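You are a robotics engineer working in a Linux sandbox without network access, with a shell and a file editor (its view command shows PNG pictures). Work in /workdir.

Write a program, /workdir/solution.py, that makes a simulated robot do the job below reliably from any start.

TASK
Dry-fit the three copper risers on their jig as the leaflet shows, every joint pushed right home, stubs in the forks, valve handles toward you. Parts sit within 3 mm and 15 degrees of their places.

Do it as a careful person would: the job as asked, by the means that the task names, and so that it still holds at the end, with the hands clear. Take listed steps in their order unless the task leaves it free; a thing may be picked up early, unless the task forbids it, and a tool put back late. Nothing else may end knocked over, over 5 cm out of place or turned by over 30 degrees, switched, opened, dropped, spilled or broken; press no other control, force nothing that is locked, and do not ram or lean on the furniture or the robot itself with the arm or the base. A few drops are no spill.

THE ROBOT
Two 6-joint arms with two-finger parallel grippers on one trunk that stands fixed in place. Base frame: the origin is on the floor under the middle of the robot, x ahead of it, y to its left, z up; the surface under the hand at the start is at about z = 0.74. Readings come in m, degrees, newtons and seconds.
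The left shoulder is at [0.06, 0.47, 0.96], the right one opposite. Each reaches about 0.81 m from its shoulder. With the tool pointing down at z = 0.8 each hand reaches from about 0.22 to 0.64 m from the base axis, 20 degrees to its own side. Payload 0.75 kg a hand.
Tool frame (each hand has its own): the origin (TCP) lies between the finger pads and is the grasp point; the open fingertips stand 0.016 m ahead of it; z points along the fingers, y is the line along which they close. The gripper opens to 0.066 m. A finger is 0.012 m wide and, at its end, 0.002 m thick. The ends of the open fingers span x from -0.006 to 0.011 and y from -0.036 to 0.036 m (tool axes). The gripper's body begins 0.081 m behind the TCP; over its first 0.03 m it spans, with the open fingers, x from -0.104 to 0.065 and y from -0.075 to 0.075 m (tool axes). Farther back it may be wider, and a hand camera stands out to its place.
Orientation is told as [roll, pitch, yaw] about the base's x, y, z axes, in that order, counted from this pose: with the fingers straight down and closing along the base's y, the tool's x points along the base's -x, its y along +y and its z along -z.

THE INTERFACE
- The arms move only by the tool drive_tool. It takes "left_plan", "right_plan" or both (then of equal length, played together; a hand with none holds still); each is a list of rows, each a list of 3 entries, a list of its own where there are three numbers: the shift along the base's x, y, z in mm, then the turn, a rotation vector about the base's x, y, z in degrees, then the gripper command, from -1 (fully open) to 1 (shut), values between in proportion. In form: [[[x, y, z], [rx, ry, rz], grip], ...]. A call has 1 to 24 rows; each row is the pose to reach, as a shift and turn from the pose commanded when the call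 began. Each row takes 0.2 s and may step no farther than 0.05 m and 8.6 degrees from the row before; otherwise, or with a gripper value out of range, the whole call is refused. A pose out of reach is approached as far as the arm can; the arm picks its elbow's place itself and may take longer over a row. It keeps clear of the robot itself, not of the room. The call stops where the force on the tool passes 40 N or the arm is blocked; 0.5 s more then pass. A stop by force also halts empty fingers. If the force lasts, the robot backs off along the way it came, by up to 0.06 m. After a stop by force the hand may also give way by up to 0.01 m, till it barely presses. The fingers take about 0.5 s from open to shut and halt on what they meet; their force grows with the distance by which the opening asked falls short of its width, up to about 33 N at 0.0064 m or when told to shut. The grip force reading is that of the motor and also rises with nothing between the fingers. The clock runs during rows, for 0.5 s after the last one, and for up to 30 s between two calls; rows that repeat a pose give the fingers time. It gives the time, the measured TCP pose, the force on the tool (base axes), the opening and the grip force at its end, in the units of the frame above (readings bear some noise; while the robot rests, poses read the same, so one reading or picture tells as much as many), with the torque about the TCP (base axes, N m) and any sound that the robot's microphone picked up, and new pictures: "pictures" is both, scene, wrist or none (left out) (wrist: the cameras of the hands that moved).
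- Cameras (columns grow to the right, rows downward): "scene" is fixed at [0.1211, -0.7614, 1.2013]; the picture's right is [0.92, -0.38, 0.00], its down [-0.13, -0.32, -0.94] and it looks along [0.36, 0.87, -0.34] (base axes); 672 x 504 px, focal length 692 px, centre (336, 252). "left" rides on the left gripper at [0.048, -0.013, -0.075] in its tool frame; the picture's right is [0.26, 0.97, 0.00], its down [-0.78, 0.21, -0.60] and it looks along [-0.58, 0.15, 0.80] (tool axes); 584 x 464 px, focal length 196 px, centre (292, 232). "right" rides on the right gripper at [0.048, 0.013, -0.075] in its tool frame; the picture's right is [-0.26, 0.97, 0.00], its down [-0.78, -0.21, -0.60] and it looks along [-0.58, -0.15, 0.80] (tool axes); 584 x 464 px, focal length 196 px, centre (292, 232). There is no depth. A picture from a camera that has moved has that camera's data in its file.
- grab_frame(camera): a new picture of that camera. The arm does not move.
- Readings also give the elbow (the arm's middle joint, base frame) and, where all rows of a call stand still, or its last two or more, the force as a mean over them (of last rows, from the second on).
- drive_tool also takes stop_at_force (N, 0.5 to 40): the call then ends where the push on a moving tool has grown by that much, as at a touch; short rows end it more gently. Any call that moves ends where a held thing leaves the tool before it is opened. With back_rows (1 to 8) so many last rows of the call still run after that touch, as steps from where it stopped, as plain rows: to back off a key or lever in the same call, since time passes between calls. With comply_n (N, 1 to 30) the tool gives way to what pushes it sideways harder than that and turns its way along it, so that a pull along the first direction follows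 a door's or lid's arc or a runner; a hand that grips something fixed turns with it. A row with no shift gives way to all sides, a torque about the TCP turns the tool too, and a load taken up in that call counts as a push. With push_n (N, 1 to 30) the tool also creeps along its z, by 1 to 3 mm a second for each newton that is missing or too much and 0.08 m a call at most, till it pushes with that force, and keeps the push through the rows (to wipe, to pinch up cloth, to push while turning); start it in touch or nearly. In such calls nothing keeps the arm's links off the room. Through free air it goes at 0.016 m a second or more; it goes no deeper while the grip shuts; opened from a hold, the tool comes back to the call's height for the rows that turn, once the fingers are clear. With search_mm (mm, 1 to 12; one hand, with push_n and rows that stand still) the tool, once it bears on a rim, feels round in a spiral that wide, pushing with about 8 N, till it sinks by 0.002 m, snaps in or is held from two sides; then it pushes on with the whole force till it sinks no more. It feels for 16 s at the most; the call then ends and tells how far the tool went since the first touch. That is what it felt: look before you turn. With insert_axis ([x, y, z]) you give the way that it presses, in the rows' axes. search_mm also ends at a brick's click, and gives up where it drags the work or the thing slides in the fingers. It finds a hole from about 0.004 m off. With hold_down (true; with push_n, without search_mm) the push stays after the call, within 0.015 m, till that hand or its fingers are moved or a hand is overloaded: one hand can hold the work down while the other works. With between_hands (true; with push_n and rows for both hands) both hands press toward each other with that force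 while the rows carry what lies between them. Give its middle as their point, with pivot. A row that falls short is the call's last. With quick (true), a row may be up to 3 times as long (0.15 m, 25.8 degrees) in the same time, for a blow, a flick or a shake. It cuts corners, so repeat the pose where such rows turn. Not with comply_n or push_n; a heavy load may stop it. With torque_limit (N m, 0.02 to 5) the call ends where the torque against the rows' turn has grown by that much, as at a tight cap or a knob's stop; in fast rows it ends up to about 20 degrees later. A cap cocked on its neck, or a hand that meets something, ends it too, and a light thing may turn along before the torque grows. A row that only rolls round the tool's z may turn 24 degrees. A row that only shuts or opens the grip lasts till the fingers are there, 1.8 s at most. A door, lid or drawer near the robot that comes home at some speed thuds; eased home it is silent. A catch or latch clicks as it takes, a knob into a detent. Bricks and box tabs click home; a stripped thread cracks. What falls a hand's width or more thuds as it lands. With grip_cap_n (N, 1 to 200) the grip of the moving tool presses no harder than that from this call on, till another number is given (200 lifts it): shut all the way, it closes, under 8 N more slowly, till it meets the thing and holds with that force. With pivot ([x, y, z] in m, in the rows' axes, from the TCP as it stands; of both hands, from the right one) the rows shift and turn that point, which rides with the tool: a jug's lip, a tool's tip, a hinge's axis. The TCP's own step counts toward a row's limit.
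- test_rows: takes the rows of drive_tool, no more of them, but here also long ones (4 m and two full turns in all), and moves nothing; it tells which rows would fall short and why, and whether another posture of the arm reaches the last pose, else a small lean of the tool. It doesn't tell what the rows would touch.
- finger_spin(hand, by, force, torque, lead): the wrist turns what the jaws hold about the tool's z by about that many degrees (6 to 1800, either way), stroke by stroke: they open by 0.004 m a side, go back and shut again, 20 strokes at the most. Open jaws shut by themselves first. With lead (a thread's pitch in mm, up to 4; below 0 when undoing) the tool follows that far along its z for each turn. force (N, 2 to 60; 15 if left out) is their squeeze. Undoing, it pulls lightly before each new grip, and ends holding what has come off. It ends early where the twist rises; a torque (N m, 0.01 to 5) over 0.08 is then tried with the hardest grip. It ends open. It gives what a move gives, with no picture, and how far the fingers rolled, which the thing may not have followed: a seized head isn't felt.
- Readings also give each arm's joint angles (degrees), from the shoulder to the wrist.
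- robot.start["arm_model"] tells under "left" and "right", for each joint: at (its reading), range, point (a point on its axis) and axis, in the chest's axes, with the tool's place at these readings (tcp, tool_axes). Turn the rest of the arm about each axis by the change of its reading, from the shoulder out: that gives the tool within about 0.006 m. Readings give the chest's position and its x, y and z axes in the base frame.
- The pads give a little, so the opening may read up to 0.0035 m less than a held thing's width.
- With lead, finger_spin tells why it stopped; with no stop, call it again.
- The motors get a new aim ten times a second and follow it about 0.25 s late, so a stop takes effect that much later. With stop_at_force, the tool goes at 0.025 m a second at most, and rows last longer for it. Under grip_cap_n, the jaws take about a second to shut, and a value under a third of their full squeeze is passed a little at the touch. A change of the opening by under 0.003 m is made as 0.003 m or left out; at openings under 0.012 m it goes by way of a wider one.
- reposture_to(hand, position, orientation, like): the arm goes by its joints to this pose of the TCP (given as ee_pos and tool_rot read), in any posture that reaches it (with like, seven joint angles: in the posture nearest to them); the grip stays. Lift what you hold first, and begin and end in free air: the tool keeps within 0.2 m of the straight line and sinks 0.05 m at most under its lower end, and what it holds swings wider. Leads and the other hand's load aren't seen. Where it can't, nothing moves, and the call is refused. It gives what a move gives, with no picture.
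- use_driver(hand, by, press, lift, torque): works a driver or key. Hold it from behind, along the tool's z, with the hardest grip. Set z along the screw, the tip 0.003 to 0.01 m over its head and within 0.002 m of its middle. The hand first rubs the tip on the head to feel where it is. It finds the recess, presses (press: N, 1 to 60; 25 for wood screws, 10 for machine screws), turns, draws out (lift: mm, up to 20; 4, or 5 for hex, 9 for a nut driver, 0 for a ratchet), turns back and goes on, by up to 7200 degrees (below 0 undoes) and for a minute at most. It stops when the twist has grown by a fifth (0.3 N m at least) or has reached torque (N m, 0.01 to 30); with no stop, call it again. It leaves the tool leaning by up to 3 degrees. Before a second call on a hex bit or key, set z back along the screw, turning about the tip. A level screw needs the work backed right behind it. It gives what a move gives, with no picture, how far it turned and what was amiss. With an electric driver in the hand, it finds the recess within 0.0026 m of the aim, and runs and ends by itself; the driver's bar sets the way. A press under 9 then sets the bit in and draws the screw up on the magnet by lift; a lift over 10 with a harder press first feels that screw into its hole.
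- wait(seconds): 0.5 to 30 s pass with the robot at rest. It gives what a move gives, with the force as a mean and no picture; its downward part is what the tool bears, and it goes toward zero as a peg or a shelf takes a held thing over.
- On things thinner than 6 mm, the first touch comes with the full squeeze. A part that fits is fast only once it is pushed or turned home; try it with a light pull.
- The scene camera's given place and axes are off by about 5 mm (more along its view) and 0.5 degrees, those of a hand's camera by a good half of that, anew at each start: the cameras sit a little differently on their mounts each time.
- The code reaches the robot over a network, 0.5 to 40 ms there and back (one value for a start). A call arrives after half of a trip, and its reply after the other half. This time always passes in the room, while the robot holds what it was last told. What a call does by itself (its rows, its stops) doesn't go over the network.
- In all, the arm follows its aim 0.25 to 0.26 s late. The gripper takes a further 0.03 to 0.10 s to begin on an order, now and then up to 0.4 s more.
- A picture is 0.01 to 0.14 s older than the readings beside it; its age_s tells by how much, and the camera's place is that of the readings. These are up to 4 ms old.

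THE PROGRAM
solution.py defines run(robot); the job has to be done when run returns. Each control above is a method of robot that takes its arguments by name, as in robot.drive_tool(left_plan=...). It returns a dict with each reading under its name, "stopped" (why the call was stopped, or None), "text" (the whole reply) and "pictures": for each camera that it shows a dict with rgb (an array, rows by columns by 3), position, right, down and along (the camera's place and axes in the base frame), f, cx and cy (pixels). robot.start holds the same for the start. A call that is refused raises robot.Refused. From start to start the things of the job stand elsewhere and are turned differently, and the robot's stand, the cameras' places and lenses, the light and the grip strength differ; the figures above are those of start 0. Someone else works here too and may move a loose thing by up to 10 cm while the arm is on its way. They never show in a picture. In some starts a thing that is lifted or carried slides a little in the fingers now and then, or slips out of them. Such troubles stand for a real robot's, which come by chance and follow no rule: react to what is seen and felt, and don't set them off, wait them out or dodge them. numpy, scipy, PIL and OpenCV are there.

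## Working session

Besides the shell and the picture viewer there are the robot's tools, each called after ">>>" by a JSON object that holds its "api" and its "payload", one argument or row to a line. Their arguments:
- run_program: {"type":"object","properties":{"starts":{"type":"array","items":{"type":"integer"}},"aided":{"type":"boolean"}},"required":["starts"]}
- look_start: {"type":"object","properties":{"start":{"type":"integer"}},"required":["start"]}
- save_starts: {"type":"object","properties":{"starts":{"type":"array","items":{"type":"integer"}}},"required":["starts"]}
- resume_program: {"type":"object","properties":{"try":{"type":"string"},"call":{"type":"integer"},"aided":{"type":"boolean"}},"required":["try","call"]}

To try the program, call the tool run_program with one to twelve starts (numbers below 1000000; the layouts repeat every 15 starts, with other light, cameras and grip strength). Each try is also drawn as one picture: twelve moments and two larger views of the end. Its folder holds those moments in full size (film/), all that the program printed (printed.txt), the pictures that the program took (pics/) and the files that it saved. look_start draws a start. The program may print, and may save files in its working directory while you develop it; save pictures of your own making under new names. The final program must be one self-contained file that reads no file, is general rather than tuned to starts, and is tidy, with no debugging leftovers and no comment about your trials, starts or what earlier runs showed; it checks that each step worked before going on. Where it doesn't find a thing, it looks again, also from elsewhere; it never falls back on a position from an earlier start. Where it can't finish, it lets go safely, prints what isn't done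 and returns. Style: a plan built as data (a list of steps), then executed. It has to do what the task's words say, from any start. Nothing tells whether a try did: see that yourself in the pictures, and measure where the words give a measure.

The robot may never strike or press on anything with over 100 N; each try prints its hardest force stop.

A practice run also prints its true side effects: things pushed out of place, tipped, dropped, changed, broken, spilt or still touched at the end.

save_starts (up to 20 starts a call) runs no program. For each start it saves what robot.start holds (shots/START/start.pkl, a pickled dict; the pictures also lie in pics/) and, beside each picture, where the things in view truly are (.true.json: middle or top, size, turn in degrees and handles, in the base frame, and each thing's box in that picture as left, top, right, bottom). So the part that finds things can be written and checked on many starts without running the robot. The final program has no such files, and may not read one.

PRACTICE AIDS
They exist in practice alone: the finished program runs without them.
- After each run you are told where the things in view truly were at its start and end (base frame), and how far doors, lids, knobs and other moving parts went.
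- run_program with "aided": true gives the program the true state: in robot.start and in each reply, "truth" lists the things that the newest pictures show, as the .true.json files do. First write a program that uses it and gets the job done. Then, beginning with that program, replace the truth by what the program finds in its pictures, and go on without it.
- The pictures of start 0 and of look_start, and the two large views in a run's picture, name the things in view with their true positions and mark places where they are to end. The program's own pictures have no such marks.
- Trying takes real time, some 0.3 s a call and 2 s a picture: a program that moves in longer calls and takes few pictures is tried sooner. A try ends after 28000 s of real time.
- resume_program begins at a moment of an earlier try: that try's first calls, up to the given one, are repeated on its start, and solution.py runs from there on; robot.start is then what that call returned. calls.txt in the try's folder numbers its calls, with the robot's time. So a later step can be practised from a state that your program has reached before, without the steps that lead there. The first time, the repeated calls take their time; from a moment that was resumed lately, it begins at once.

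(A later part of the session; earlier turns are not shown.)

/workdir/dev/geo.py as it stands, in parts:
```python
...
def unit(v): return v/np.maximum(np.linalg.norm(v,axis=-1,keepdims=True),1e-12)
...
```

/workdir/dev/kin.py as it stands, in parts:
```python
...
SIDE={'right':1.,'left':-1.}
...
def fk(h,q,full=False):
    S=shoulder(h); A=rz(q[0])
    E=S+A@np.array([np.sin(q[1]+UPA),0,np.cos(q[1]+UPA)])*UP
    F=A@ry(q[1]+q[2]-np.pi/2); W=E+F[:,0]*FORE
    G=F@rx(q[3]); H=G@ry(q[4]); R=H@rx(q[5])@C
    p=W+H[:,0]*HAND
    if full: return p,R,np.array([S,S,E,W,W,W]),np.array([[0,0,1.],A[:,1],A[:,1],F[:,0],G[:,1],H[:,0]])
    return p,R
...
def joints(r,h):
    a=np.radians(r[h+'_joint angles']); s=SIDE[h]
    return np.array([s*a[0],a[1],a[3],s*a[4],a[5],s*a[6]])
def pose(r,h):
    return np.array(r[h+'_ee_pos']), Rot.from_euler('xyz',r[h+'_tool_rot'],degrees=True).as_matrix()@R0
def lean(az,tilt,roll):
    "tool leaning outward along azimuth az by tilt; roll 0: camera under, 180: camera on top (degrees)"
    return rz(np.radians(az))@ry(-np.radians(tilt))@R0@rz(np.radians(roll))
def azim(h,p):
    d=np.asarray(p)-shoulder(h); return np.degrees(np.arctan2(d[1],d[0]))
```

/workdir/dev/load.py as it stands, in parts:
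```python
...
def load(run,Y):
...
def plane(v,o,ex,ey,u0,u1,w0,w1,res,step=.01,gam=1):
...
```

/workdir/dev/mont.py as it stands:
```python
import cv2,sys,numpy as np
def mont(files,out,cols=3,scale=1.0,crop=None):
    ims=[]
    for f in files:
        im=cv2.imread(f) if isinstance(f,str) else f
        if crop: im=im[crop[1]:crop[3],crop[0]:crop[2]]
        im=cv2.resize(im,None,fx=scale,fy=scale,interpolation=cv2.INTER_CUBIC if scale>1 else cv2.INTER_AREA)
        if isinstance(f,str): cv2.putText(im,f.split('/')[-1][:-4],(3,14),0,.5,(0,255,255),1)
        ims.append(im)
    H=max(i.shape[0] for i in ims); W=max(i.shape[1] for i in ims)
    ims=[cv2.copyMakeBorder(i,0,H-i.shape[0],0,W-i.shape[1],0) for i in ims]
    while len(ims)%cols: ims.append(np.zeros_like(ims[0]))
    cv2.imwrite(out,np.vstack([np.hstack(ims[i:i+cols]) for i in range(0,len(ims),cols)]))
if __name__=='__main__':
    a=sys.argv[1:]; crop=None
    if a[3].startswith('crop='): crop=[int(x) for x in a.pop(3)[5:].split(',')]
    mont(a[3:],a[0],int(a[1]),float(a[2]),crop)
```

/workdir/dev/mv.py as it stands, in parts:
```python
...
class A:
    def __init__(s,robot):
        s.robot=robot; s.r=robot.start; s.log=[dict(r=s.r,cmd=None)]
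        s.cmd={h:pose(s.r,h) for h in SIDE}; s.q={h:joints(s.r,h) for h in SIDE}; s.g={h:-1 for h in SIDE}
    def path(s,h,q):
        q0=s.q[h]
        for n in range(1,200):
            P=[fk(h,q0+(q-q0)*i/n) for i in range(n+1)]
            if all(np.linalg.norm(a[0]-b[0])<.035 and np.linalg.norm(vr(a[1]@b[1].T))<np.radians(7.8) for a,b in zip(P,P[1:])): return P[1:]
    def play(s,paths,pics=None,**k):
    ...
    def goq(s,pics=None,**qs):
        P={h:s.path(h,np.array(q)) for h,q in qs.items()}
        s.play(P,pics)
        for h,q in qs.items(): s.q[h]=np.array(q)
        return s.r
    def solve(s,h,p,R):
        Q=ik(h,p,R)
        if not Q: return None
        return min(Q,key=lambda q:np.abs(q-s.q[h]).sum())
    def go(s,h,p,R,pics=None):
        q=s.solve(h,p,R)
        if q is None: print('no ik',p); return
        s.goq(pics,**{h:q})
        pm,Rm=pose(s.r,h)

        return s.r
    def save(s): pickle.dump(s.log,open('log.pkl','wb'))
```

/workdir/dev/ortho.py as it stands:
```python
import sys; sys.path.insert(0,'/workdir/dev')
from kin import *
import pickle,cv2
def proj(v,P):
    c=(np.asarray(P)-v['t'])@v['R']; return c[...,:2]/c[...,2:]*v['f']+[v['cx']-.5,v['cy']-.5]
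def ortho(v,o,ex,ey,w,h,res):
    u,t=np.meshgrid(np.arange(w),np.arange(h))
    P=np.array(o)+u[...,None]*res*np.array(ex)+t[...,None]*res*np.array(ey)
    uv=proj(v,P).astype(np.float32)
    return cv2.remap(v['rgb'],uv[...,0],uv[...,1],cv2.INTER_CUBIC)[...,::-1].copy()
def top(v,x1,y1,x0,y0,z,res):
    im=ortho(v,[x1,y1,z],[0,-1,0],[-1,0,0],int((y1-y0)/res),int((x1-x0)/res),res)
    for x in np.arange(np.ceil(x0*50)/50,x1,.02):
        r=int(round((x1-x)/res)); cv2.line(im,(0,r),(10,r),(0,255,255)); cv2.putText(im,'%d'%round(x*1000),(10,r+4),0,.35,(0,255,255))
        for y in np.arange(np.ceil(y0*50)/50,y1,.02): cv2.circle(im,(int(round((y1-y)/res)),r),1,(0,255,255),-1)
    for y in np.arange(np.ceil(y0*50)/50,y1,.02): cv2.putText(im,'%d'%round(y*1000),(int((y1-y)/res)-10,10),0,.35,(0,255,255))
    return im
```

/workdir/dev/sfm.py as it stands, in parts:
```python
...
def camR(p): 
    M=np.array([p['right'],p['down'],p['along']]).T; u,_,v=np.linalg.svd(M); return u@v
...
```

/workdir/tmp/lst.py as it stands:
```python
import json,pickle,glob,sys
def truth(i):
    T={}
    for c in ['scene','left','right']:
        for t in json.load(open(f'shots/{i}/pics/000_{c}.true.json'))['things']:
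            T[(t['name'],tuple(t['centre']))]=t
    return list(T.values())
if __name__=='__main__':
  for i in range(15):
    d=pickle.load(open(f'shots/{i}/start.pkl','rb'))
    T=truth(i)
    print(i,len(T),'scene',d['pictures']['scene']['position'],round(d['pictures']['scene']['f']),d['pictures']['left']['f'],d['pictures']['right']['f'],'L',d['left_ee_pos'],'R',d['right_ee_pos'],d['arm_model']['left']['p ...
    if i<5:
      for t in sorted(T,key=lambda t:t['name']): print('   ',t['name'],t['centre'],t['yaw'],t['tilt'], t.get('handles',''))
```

```bash
cd /workdir
sed -i 's/s.cmd={h:pose(s.r,h) for h in SIDE}/s.cmd={h:(pose(s.r,h)[0]+[.0012,.0013*SIDE[h],.0085],R0) for h in SIDE}/' dev/mv.py
cat > solution.py <<'E'
import sys; sys.path.insert(0,'/workdir/dev')
from mv import *
np.set_printoptions(suppress=True,linewidth=200,precision=2)
def run(robot):
    a=A(robot); out=open('exp.txt','w')
    a.goq(**{h:np.radians([0,-20,100,0,80,0]) for h in SIDE})
    h='right'; p=np.array([.50,-.06,.90]); a.go(h,p,lean(azim(h,p),35,20))
    q0=a.q[h].copy()
    def show(tag,r):
        print(tag,'t',r['clock'],'q',np.degrees(joints(r,h)-q0),'p',(pose(r,h)[0]-p)*1000,r[h+'_wrist_force'],r[h+'_torque'],r['stopped'] or '',file=out)
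    show('start',a.r)
    for t in (.5,1,5): show('wait',robot.wait(seconds=t))
    for j in range(6):
        for d in (3,2.5,2,1.5,1,.5,0,-3,-2.5,-2,-1.5,-1,0):
            q=q0.copy(); q[j]+=np.radians(d); a.q[h]=q; a.play({h:[fk(h,q)]*3}); show(f'j{j} {d}',a.r)
            if abs(d)==3: show('   wait',robot.wait(seconds=2))
    a.g[h]=1
    p=np.array([.48,-.28,.80]); a.go(h,p+[0,0,.1],lean(azim(h,p),20,0)); a.go(h,p,lean(azim(h,p),20,0)); q0=a.q[h].copy(); R=lean(azim(h,p),20,0)
    for z in (-20,-40,-50,-60,-70,-80,-90,-80,-70,-60,-50,-20):
        a.play({h:[(p+[0,0,z/1000],R)]*3}); q=a.solve(h,*a.cmd[h]); show(f'z{z} qc {np.degrees(q-q0)}',a.r)
    r=robot.drive_tool(right_plan=[[[0,0,-10*i],[0,0,0],1] for i in range(1,8)],stop_at_force=5); show('stop',r); print(r['text'],file=out)
    r=robot.drive_tool(right_plan=[[[0,0,0],[0,0,0],1]]*3); show('zero',r)
    r=robot.drive_tool(right_plan=[[[0,0,0],[0,0,0],1]]*10,push_n=10); show('push',r); print(r['text'],file=out)
    r=robot.drive_tool(right_plan=[[[0,0,0],[0,0,0],1]]*3); show('zero',r)
    r=robot.drive_tool(right_plan=[[[0,0,30],[0,0,0],1]]*3); show('up30',r)
    r=robot.drive_tool(right_plan=[[[0,0,30],[0,0,0],1]]*3); show('up30',r)
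    a.save(); out.close()
E
```

```text
(no output)
```

>>> {"api": "run_program", "payload": {
  "starts": [6]
}}

```text
start 6: the program ran to its end; ended at 160 s after 115 calls; force stops 2, the hardest at 51 N; side effects: none; picture: runs/006_start6/film.png
truly, at the start (base frame, m): medium cut tube middle [0.408, 0.172, 0.778], turned 90.0 degrees; medium cut tube middle [0.456, 0.218, 0.778], turned 90.0 degrees; medium cut tube middle [0.504, 0.172, 0.778], turned 90.0 degrees; bright copper tee middle [0.29, 0.131, 0.749], turned -154.0 degrees; bright copper tee middle [0.291, -0.084, 0.749], turned 169.0 degrees; bright copper elbow middle [0.38, -0.019, 0.749], turned 176.0 degrees; long cut tube middle [0.538, -0.19, 0.754], turned 0.0 degrees; bright end cap middle [0.546, 0.14, 0.747], turned 58.0 degrees; long cut tube middle [0.49, -0.19, 0.754], turned 0.0 degrees; bright end cap middle [0.433, -0.026, 0.747], turned 80.0 degrees; long cut tube middle [0.442, -0.19, 0.754], turned 0.0 degrees; bright end cap middle [0.425, 0.062, 0.747], turned 7.0 degrees; short cut tube middle [0.306, 0.251, 0.762], turned 70.0 degrees; short cut tube middle [0.437, 0.276, 0.762], turned -10.0 degrees; red-handled ball valve middle [0.385, -0.103, 0.765], turned -90.0 degrees; water hammer arrester middle [0.363, 0.21, 0.78], turned 49.0 degrees
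truly, at the end (base frame, m): medium cut tube middle [0.408, 0.172, 0.778], turned 90.0 degrees; medium cut tube middle [0.456, 0.218, 0.778], turned 90.0 degrees; medium cut tube middle [0.504, 0.172, 0.778], turned 90.0 degrees; bright copper tee middle [0.29, 0.131, 0.749], turned -154.0 degrees; bright copper tee middle [0.291, -0.084, 0.749], turned 169.0 degrees; bright copper elbow middle [0.38, -0.019, 0.749], turned 176.0 degrees; long cut tube middle [0.538, -0.19, 0.754], turned 0.0 degrees; bright end cap middle [0.546, 0.14, 0.747], turned 58.0 degrees; long cut tube middle [0.49, -0.19, 0.754], turned 0.0 degrees; bright end cap middle [0.433, -0.026, 0.747], turned 80.0 degrees; long cut tube middle [0.442, -0.19, 0.754], turned 0.0 degrees; bright end cap middle [0.425, 0.062, 0.747], turned 7.0 degrees; short cut tube middle [0.306, 0.251, 0.762], turned 70.0 degrees; short cut tube middle [0.437, 0.276, 0.762], turned -10.0 degrees; red-handled ball valve middle [0.385, -0.103, 0.765], turned -90.0 degrees; water hammer arrester middle [0.363, 0.21, 0.78], turned 49.0 degrees
!! [] stopped in row 2 (right hand): the force on the tool passed its limit at 51 N (the readings are from after the stop); the commanded pose is now the measured one
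!! [] stopped in row 3 (right hand): the force on the tool passed its limit at 48 N (the readings are from after the stop); the commanded pose is now the measured one
```

```bash
cd /workdir; R=$(ls -d runs/*|tail -1); echo $R; grep -v -e '^left' -e '^chest' -e elbow $R/exp.txt | sed 's/  */ /g; s/, / /g; s/ t [0-9.]*//' | awk '!/^j[345] (2.5|1.5|0.5|-2.5|-1.5)/' | cut -c1-170
```

```text
runs/006_start6
start q [-0.08 0.3 1.45 -0.1 0.25 -0.5 ] p [ -5.5 -7. -13.1] [-4.8 -4.7 0.8] [-0.06 0.06 0.05] 
wait q [-0.08 0.3 1.45 -0. -0.15 -0.5 ] p [ -4.6 -6. -12.2] [-3.8 -3.2 2.0] [-0.07 0.06 -0.03] 
wait q [-0.08 0.3 1.35 -0. -0.15 -0.5 ] p [ -4.5 -5.9 -12.2] [-3.6 -1.9 0.5] [-0.12 0.03 0.02] 
wait q [-0.18 0.4 1.35 -0. -0.15 -0.5 ] p [ -4.2 -5.7 -12.3] [-2.2 -3.4 1.5] [-0.05 0.03 0.0] 
j0 3 q [ 3.02 0.4 1.35 -0.2 -0.25 -0.4 ] p [-26.9 17.7 -12.4] [-2.6 -2.2 0.2] [-0.03 0.05 0.0] 
 wait q [ 3.02 0.4 1.35 -0.2 -0.25 -0.4 ] p [-26.8 17.8 -12.5] [-1.9 -2.3 1.8] [0.0 0.02 -0.03] 
j0 2.5 q [ 2.62 0.4 1.35 0.4 -0.45 -0.7 ] p [-24. 15.8 -12.1] [-2.5 -2.1 0.6] [-0.08 0.07 -0.07] 
j0 2 q [ 2.12 0.4 1.35 0.5 -0.45 -0.9 ] p [-20.6 12.4 -12.1] [-3.4 -2.7 -0.4] [0.06 0.0 -0.03] 
j0 1.5 q [ 1.72 0.4 1.25 0.2 0.05 -0.6 ] p [-18.1 8. -13. ] [-4.7 -4.5 0.2] [0.07 -0.03 0.05] 
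j0 1 q [ 1.22 0.6 1.05 0.3 0.15 -0.8 ] p [-14.3 5.3 -13.2] [-5.7 -3.6 0.8] [0.05 -0.03 0.08] 
j0 0.5 q [ 0.82 0.6 1.05 -0.4 -0.25 -0.3 ] p [ -9.7 2.4 -12.7] [-0.4 0.6 1.4] [-0.05 0.11 -0.01] 
j0 0 q [ 0.12 0.6 0.95 0.1 0.25 -0.3 ] p [ -5.7 -3. -12.9] [-3.4 -3.0 1.1] [0.04 0.0 0.0] 
j0 -3 q [-2.98 0.7 0.75 0.1 0.35 -0.3 ] p [ 16.1 -27. -12.8] [-5.0 -3.8 0.2] [0.02 -0.05 -0.03] 
 wait q [-2.98 0.8 0.65 0.1 0.35 -0.3 ] p [ 16.4 -26.8 -12.6] [-5.2 -4.8 0.0] [0.02 -0.08 -0.01] 
j0 -2.5 q [-2.78 0.8 0.65 -0. -0.25 -0.3 ] p [ 16.3 -23.9 -11.4] [0.1 -0.8 1.4] [-0.05 0.06 0.04] 
j0 -2 q [-2.18 0.8 0.65 -0. -0.05 -0.3 ] p [ 12. -19.7 -11.8] [-1.1 -1.6 1.0] [-0.08 0.06 0.0] 
j0 -1.5 q [-1.78 0.8 0.65 -0.1 -0.15 -0.3 ] p [ 9.5 -16.5 -12. ] [0.9 -0.5 1.7] [-0.06 0.06 0.07] 
j0 -1 q [-1.38 0.8 0.65 -0.1 0.35 -0.2 ] p [ 6.3 -14.9 -12.9] [-4.9 -4.4 0.2] [0.0 -0.06 0.01] 
j0 0 q [-0.28 0.8 0.65 -0. 0.45 -0.2 ] p [ -2.2 -5.9 -12.9] [-4.5 -4.8 0.1] [0.09 -0.07 -0.07] 
j1 3 q [-0.28 3.6 0.55 0.4 0.35 -0.7 ] p [ -5.7 -7.8 -41.5] [-3.6 -3.4 0.8] [0.07 0.03 -0.06] 
 wait q [-0.28 3.6 0.55 0.2 0.25 -0.7 ] p [ -5.3 -7.7 -41.5] [-2.0 -2.2 0.9] [-0.05 0.05 0.07] 
j1 2.5 q [-0.18 3.6 0.55 -0.3 0.05 -0.4 ] p [ -4.2 -7.8 -41.2] [0.6 -1.2 0.3] [-0.06 0.03 0.06] 
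j1 2 q [-0.18 3.6 0.55 -0.2 0.05 -0.4 ] p [ -4.2 -7.6 -41.1] [1.5 1.0 -1.1] [-0.02 -0.04 0.04] 
j1 1.5 q [-0.18 3.6 0.55 -0.3 0.25 -0.3 ] p [ -4.5 -7.9 -41.1] [2.9 2.2 -1.7] [-0.06 0.01 0.08] 
j1 1 q [-0.18 3.1 0.55 -0. 0.25 -0.3 ] p [ -4.6 -6.9 -36.2] [3.8 3.5 -2.7] [-0.08 0.04 0.02] 
j1 0.5 q [-0.18 2.5 0.55 -0.2 -0.05 -0.4 ] p [ -3.1 -5.8 -29.2] [5.6 4.8 -2.5] [-0.06 0.06 0.03] 
j1 0 q [-0.18 2. 0.55 0.2 -0.25 -0.4 ] p [ -2.5 -4.5 -23.9] [5.3 6.1 -1.9] [-0.06 0.05 0.0] 
j1 -3 q [-0.18 -0.9 0.55 -0. 0.05 -0.7 ] p [-0.4 -3.2 5.9] [3.8 2.9 -2.5] [-0.07 0.05 0.02] 
 wait q [-0.18 -1. 0.55 -0. 0.05 -0.6 ] p [-0.4 -2.9 6.4] [3.8 2.6 -2.0] [-0.06 0.08 0.05] 
j1 -2.5 q [-0.18 -1. 0.55 0.2 0.25 -0.6 ] p [-0.9 -2.8 6.3] [-0.6 -1.0 -1.7] [-0.05 -0.02 0.02] 
j1 -2 q [-0.18 -1. 0.55 -0.2 -0.15 -0.4 ] p [ 0.4 -2.8 7.5] [0.0 -0.1 -0.9] [0.04 -0.1 0.01] 
j1 -1.5 q [-0.18 -1. 0.55 -0.2 -0.05 -0.4 ] p [ 0.2 -2.9 7.2] [1.0 0.0 1.4] [-0.12 0.05 0.03] 
j1 -1 q [-0.18 -0.6 0.55 0.1 0.05 -0.4 ] p [-0.9 -2.9 2.6] [-1.5 -1.5 2.0] [-0.09 0.04 -0.05] 
j1 0 q [-0.18 0.3 0.75 -0.1 -0.15 -0.3 ] p [-1.5 -4. -7.8] [-1.0 -1.0 1.1] [-0.01 -0.12 0.08] 
j2 3 q [-0.18 0.3 4.45 0.1 -0.55 -0.2 ] p [-15.4 -16.3 -31.8] [-1.6 -0.5 1.3] [0.05 -0.07 -0.01] 
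 wait q [-0.18 0.3 4.45 0.1 -0.55 -0.2 ] p [-15.5 -16.4 -32. ] [-1.2 -0.4 0.6] [0.06 -0.04 -0.03] 
j2 2.5 q [-0.18 0.4 4.25 0.1 -0.45 -0.5 ] p [-14.5 -15.7 -30.8] [-5.5 -4.9 -0.3] [-0.06 0.09 -0.05] 
j2 2 q [-0.18 0.4 3.35 -0.3 -0.15 -0.3 ] p [-11.3 -13.9 -26.5] [-5.0 -4.8 0.6] [-0.05 0.04 0.08] 
j2 1.5 q [-0.18 0.5 2.95 -0.1 -0.15 -0.3 ] p [ -9.9 -11.8 -23.7] [-5.0 -4.2 1.0] [-0.01 -0.01 0.01] 
j2 1 q [-0.18 0.5 2.25 0.1 -0.15 -0.3 ] p [ -8. -9.1 -19.7] [-5.8 -4.8 0.6] [0.0 -0.06 0.0] 
j2 0.5 q [-0.18 0.5 1.65 -0.3 0.05 -0.2 ] p [ -5.6 -8.3 -17.1] [-4.2 -4.6 -0.1] [-0.01 0.06 0.03] 
j2 0 q [-0.18 0.6 1.15 -0.2 0.05 -0.1 ] p [ -3.8 -6.1 -13.5] [-5.3 -4.3 -0.2] [0.01 -0.11 0.03] 
j2 -3 q [-0.18 0.6 -1.45 -0.6 -0.25 -0. ] p [6.6 2.6 4.3] [-4.4 -5.0 -0.5] [-0.01 0.01 0.07] 
 wait q [-0.08 0.6 -1.45 -0.6 -0.25 0.1 ] p [6.8 3. 4.7] [-3.5 -4.2 0.5] [0.01 0.04 0.05] 
j2 -2.5 q [-0.08 0.6 -1.55 0.5 -0.05 -0.7 ] p [5. 4.2 4.2] [-3.2 -2.8 0.1] [0.03 -0.05 -0.04] 
j2 -2 q [-0.08 0.6 -1.45 -0. 0.15 -0.7 ] p [5.1 3.1 3.4] [0.2 0.3 1.0] [0.04 -0.08 0.04] 
j2 -1.5 q [-0.08 0.6 -0.65 -0. -0.55 -0.6 ] p [ 3.5 1.5 -1.1] [0.5 -0.1 1.5] [0.02 -0.11 -0.01] 
j2 -1 q [-0.08 0.6 -0.55 0.3 -0.15 -0.6 ] p [ 1.9 1. -2.3] [1.7 2.5 2.0] [-0.05 0.02 -0.06] 
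j2 0 q [-0.08 0.6 0.75 -0.1 -0.45 -0.4 ] p [ -1.5 -3.2 -10. ] [1.1 1.3 1.2] [-0.05 0.06 0.04] 
j3 3 q [-0.08 0.6 0.75 3. -0.15 -0.4 ] p [ -5.7 0.6 -10.8] [-2.4 -1.3 1.0] [0.04 -0.08 0.02] 
 wait q [-0.08 0.7 0.75 3. -0.15 -0.4 ] p [ -5.8 0.6 -11. ] [-1.7 -2.3 0.9] [0.03 -0.05 -0.05] 
j3 2 q [-0.08 0.7 0.75 2. -0.05 -0.5 ] p [ -5.1 -1. -11.5] [-3.7 -3.1 0.2] [0.09 -0.06 0.0] 
j3 1 q [-0.08 0.7 0.65 1.5 -0.05 -0.6 ] p [ -4.5 -1.5 -11.8] [0.5 0.0 1.1] [-0.1 0.06 -0.04] 
j3 0 q [-0.08 0.7 0.75 0.3 -0.05 -0.5 ] p [ -3.2 -3. -12. ] [-1.6 -0.8 0.9] [0.04 -0.01 -0.05] 
j3 -3 q [-0.08 0.7 0.75 -2.9 0.15 -0.5 ] p [ 0.6 -7.9 -12.6] [-3.0 -2.5 1.0] [-0.07 0.05 0.0] 
 wait q [-0.08 0.8 0.65 -2.9 0.15 -0.5 ] p [ 0.7 -7.8 -12.6] [-2.9 -1.8 0.7] [-0.1 0.07 0.03] 
j3 -2 q [-0.08 0.8 0.65 -1.6 -0.05 -0.7 ] p [ -0.6 -5.8 -12.3] [-2.6 -1.5 -0.6] [0.04 -0.05 -0.04] 
j3 -1 q [-0.08 0.8 0.65 -1.3 -0.15 -0.3 ] p [ -1. -5.1 -12.8] [0.7 0.1 0.5] [-0.09 0.09 0.04] 
j3 0 q [-0.08 0.8 0.65 -0.4 0.05 -0.3 ] p [ -2.6 -4.3 -12.6] [-1.2 -1.6 0.4] [-0.07 0.0 0.0] 
j4 3 q [-0.08 0.8 0.75 -0. 2.75 -0.3 ] p [ -9.1 -9.3 -18.2] [-0.3 -0.4 0.9] [0.0 -0.03 -0.02] 
 wait q [-0.08 0.8 0.75 -0. 2.75 -0.3 ] p [ -9.2 -9.3 -18.4] [0.7 0.4 -0.1] [-0.03 -0.02 0.02] 
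j4 2 q [-0.08 0.8 0.75 0.2 2.05 -0.3 ] p [ -7.8 -7.5 -17.4] [-2.0 -1.3 1.1] [-0.02 0.05 -0.05] 
j4 1 q [-0.08 0.8 0.75 0.2 1.25 -0.3 ] p [ -6. -5.8 -15.9] [-1.3 -0.9 -0.1] [-0.09 0.05 -0.03] 
j4 0 q [-0.08 0.9 0.65 -0.1 -0.05 -0.2 ] p [ -2.8 -3.7 -13.2] [1.3 1.6 1.6] [-0.08 0.06 -0.01] 
j4 -3 q [-0.08 0.9 0.75 -0.1 -3.25 -0.2 ] p [ 3.7 2.6 -7.1] [2.2 2.8 0.7] [-0.05 0.06 -0.02] 
 wait q [-0.08 0.9 0.75 -0.1 -3.25 -0.2 ] p [ 3.5 2.5 -7.5] [2.1 1.8 0.5] [-0.06 0.05 0.03] 
j4 -2 q [-0.08 0.9 0.85 0.1 -2.65 -0.2 ] p [ 1.8 1.4 -9.2] [0.8 1.4 -0.3] [0.0 -0.03 -0.03] 
j4 -1 q [-0.08 0.9 0.75 0.3 -0.95 -0.8 ] p [ -2. -1.3 -12.2] [-3.0 -1.5 0.0] [0.03 0.03 -0.02] 
j4 0 q [-0.08 0.9 0.75 0.2 0.15 -0.8 ] p [ -4.1 -3.7 -14.4] [-3.0 -3.6 -0.7] [0.08 -0.05 0.04] 
j5 3 q [-0.08 0.9 0.75 0.3 -0.15 2. ] p [ -3.5 -2.9 -13.8] [-2.5 -4.0 -0.6] [0.05 -0.05 0.05] 
 wait q [-0.08 0.9 0.75 0.3 -0.15 2.1 ] p [ -3.4 -2.8 -13.7] [-2.9 -2.4 0.2] [0.04 -0.06 0.04] 
j5 2 q [-0.08 0.9 0.65 -0. 0.15 1.9 ] p [ -3.5 -4. -14.2] [-3.8 -3.5 1.0] [0.14 0.03 -0.03] 
j5 1 q [ 0.02 0.9 0.75 -0.3 -0.15 1.5 ] p [ -2.6 -3.8 -13.7] [0.8 0.1 0.3] [0.1 0.01 -0.05] 
j5 0 q [ 0.02 0.9 0.65 -0. -0.15 0.1 ] p [ -3.2 -3.1 -13.7] [-2.5 -0.9 0.6] [0.05 -0.07 -0.02] 
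j5 -3 q [ 0.02 0.9 0.65 -0. 0.05 -2.9 ] p [ -3.6 -3.3 -14. ] [-0.7 0.3 -0.3] [0.01 -0.02 -0.04] 
 wait q [ 0.02 0.9 0.65 -0. 0.05 -2.9 ] p [ -3.6 -3.3 -14. ] [-0.7 -0.5 0.8] [0.0 -0.01 -0.02] 
j5 -2 q [ 0.02 0.9 0.65 -0. 0.15 -2.7 ] p [ -3.6 -3.7 -14.2] [-1.1 -2.6 0.3] [-0.02 -0.07 0.1] 
j5 -1 q [ 0.02 0.9 0.65 -0. 0.15 -1.2 ] p [ -3.6 -3.6 -14.1] [-1.8 -1.1 -0.4] [0.04 -0.05 -0.01] 
j5 0 q [ 0.02 0.9 0.65 -0. 0.15 -0.7 ] p [ -3.6 -3.6 -14.1] [2.3 1.4 -0.5] [-0.05 0.02 0.09] 
z-20 qc [ 0. 2.8 0.22 0. -3.03 -0. ] q [-0.04 2.57 0.81 0.8 -2.98 -0.9 ] p [ -3.9 -1.1 -20.7] [-0.1 0.0 1.6] [-0.01 0.09 -0.07] 
z-40 qc [ 0. 5.73 0.19 0. -5.93 -0. ] q [-0.04 5.67 0.81 0.9 -5.88 -0.9 ] p [ -4.4 -1.5 -41.7] [0.2 0.2 2.5] [0.0 0.07 0.02] 
z-50 qc [ 0. 7.24 0.08 0. -7.33 -0. ] q [-0.14 5.77 0.81 1. -6.18 -1.1 ] p [ -4.2 -1.5 -42.8] [-13.6 -6.0 26.3] [-0.24 0.51 -0.05] 
z-60 qc [ 0. 8.78 -0.09 0. -8.69 -0. ] q [-0.04 5.77 1.01 0.8 -6.68 -1.3 ] p [ -3.7 -1.4 -42.7] [-7.4 -4.2 15.8] [-0.04 0.21 0.03] stopped in row 2 (right hand): the forc
z-70 qc [ 0. 10.34 -0.32 0. -10.02 0. ] q [-0.04 5.77 0.91 0.2 -6.58 -0.4 ] p [ -3.7 -1.4 -42.7] [-15.1 -7.4 22.2] [-0.11 0.35 0.0] 
z-80 qc [ 0. 11.93 -0.62 0. -11.3 0. ] q [-0.04 5.77 1.11 0.2 -6.98 -0.4 ] p [ -3.2 -1.3 -42.3] [0.8 0.4 -0.2] [0.0 0.08 -0.04] stopped in row 3 (right hand): the force o
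z-90 qc [ 0. 13.53 -0.99 0. -12.55 -0. ] q [-0.04 5.87 1.11 0.1 -7.48 -0.4 ] p [ -1.9 -0.7 -42.7] [-10.2 -6.2 19.7] [-0.17 0.38 0.04] 
z-80 qc [ 0. 11.93 -0.62 0. -11.3 0. ] q [-0.04 5.77 1.01 0.1 -7.38 -0.4 ] p [ -2.2 -0.7 -42.4] [-1.1 -0.1 1.4] [0.01 -0.06 -0.01] 
z-70 qc [ 0. 10.34 -0.32 0. -10.02 0. ] q [-0.04 5.07 1.01 -0. -5.48 -0.3 ] p [ -5. -2.1 -38.6] [2.2 1.5 -4.1] [0.03 -0.05 0.01] 
z-60 qc [ 0. 8.78 -0.09 0. -8.69 -0. ] q [-0.04 3.77 1.01 -0. -4.18 -0.3 ] p [ -5.1 -2.2 -29.8] [2.2 1.2 -3.4] [-0.02 -0.08 0.02] 
z-50 qc [ 0. 7.24 0.08 0. -7.33 -0. ] q [-0.04 2.27 1.01 -0. -2.48 -0.3 ] p [ -5.2 -2.4 -19.4] [2.3 0.6 -3.3] [0.01 -0.06 0.02] 
z-20 qc [ 0. 2.8 0.22 0. -3.03 -0. ] q [-0.04 -1.83 0.71 -0.1 2.12 -0.2 ] p [-6.7 -3.2 8.8] [0.1 0.5 -3.5] [0.03 -0.09 0.06] 
stop q [ 0.06 5.97 0.71 -0. -7.08 -0.4 ] p [ -1.1 -0.3 -42.2] [0.2 -0.1 0.7] [0.04 -0.08 0.04] stopped in row 7 (right hand): the force on the tool changed by as much as 
clock: 152.6
right_ee_pos: [0.4789 -0.2803 0.7578]
right_tool_rot: [-0.1 -20.5 24.7]
right_wrist_force: [0.2 -0.1 0.7]
right_torque: [0.04 -0.08 0.04]
right_width: 0.0
right_grasp_force: 0.3
right_joint angles: [24.4 31.8 0.0 111.0 0.0 16.8 -0.4]
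right joints allow a turn about the tool's z of: [170.0 -170.0]
stops so far: 2 the hardest at 51 N
stopped in row 7 (right hand): the force on the tool changed by as much as was asked; the commanded pose now lies on the row's line as far along as the tool got
zero q [ 0.06 5.97 0.71 0.1 -7.08 -0.4 ] p [ -1.3 -0.4 -42.2] [2.6 1.4 -1.1] [0.0 -0.05 0.05] 
push q [ 0.06 5.97 0.61 0.1 -7.08 -0.4 ] p [ -1.1 -0.3 -42.4] [-9.7 -5.2 13.0] [-0.07 0.22 0.01] 
clock: 156.3
right_ee_pos: [0.4789 -0.2803 0.7576]
right_tool_rot: [-0.1 -20.4 24.6]
right_wrist_force: [-9.7 -5.2 13.0]
right_mean force: [-6.84 -3.33 10.89]
right_torque: [-0.07 0.22 0.01]
right_width: 0.0
right_grasp_force: 0.0
right_joint angles: [24.4 31.8 0.0 110.9 0.1 16.8 -0.4]
right joints allow a turn about the tool's z of: [170.0 -170.0]
stops so far: 2 the hardest at 51 N
zero q [ 0.06 5.97 0.61 0.1 -7.08 -0.4 ] p [ -1. -0.3 -42.4] [-11.5 -5.0 13.5] [0.0 0.09 0.02] 
up30 q [-0.04 3.57 0.61 0.1 -3.48 -0.3 ] p [ -4. -1.5 -27.3] [1.1 1.2 -4.1] [0.01 -0.05 -0.01] 
up30 q [-0.04 -0.63 0.21 0.1 1.42 -0.3 ] p [-4.6 -2. 2.4] [0.1 0.5 -3.9] [0.05 -0.11 -0.03] 
```

```bash
cd /workdir
python3 - <<'E'
import sys; sys.path.insert(0,'/workdir/dev')
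from load import *
from geo import *
V,X,Y=pickle.load(open('tmp/cal45.pkl','rb')); D={v['i']:v for v in V}
X=X-[.544,.0015,.7595]
for n,s in (('main',(np.abs(X[:,1])<.2)),('left',(X[:,1]>.3)&(X[:,1]<.7)),('right',(X[:,1]<-.3)&(X[:,1]>-.7))):
    P=X[s&(X[:,0]>.02)&(X[:,2]>.0)&(X[:,2]<.25)]; best=None; rng=np.random.default_rng(0)
    for _ in range(500):
        a,b,c=P[rng.choice(len(P),3,False)]; m=unit(np.cross(b-a,c-a)); k=np.abs((P-a)@m)<.002
        if best is None or k.sum()>best[0].sum(): best=k,m*np.sign(m[2]),a
    k,m,a=best; Q=P[k]; m=np.linalg.svd(Q-Q.mean(0))[2][2]; m*=np.sign(m[2]); print(n,k.sum(),m.round(3),(Q.mean(0)@m*1000).round(1),Q.min(0)*1000,Q.max(0)*1000)
o=np.array([.544,.0015,.7415])
out=[plane(D[i],o,[0,-1,0],[1,0,0],a,b,-.42,.2,.00085,.05) for i,a,b in ((38,-.6,0),(16,-.05,.55))]
mont(out,'tmp/m.png',2)
E
```

```text
main 549 [-0.86 -0.07  0.5 ] -59.1 [  61.13 -187.46    1.57] [221.49 198.27 246.01]
left 112 [-0.79  0.06  0.61] -40.7 [ 20.34 329.45   3.5 ] [253.03 666.18 246.97]
right 96 [-0.87 -0.01  0.5 ] -70.9 [  89.03 -677.44    7.81] [ 232.46 -306.22  246.56]
```

View /workdir/tmp/m.png

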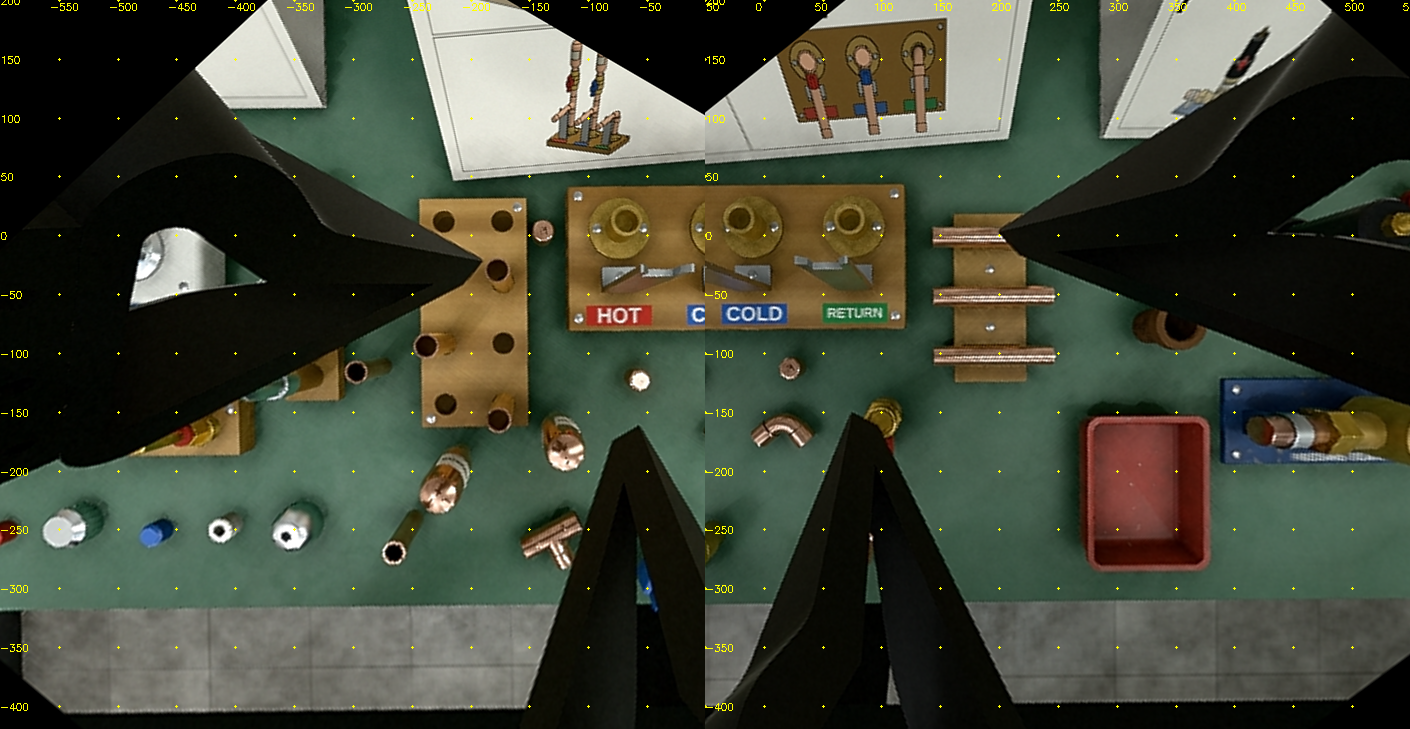

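```bash
cd /workdir; python3 - <<'E'
import sys; sys.path.insert(0,'/workdir/dev')
from load import *
from lst import truth
out=[]
for s in (0,1,8,11,3,12,13,5):
    d=pickle.load(open(f'shots/{s}/start.pkl','rb')); p=d['pictures']['scene']
    v=dict(rgb=p['rgb'],R=camR(p),t=p['position'],f=p['f'],cx=p['cx'],cy=p['cy'])
    m=sorted([t['centre'] for t in truth(s) if t['name'].startswith('medium')])[0]
    o=np.array([m[0]-.408+.545,m[1]-.172,.74])
    out.append(plane(v,o,[0,-1,0],[1,0,0],-.55,.5,-.34,.2,.0014,.1))
mont(out,'tmp/m.png',2,.9)
E
```

```text
(no output)
```

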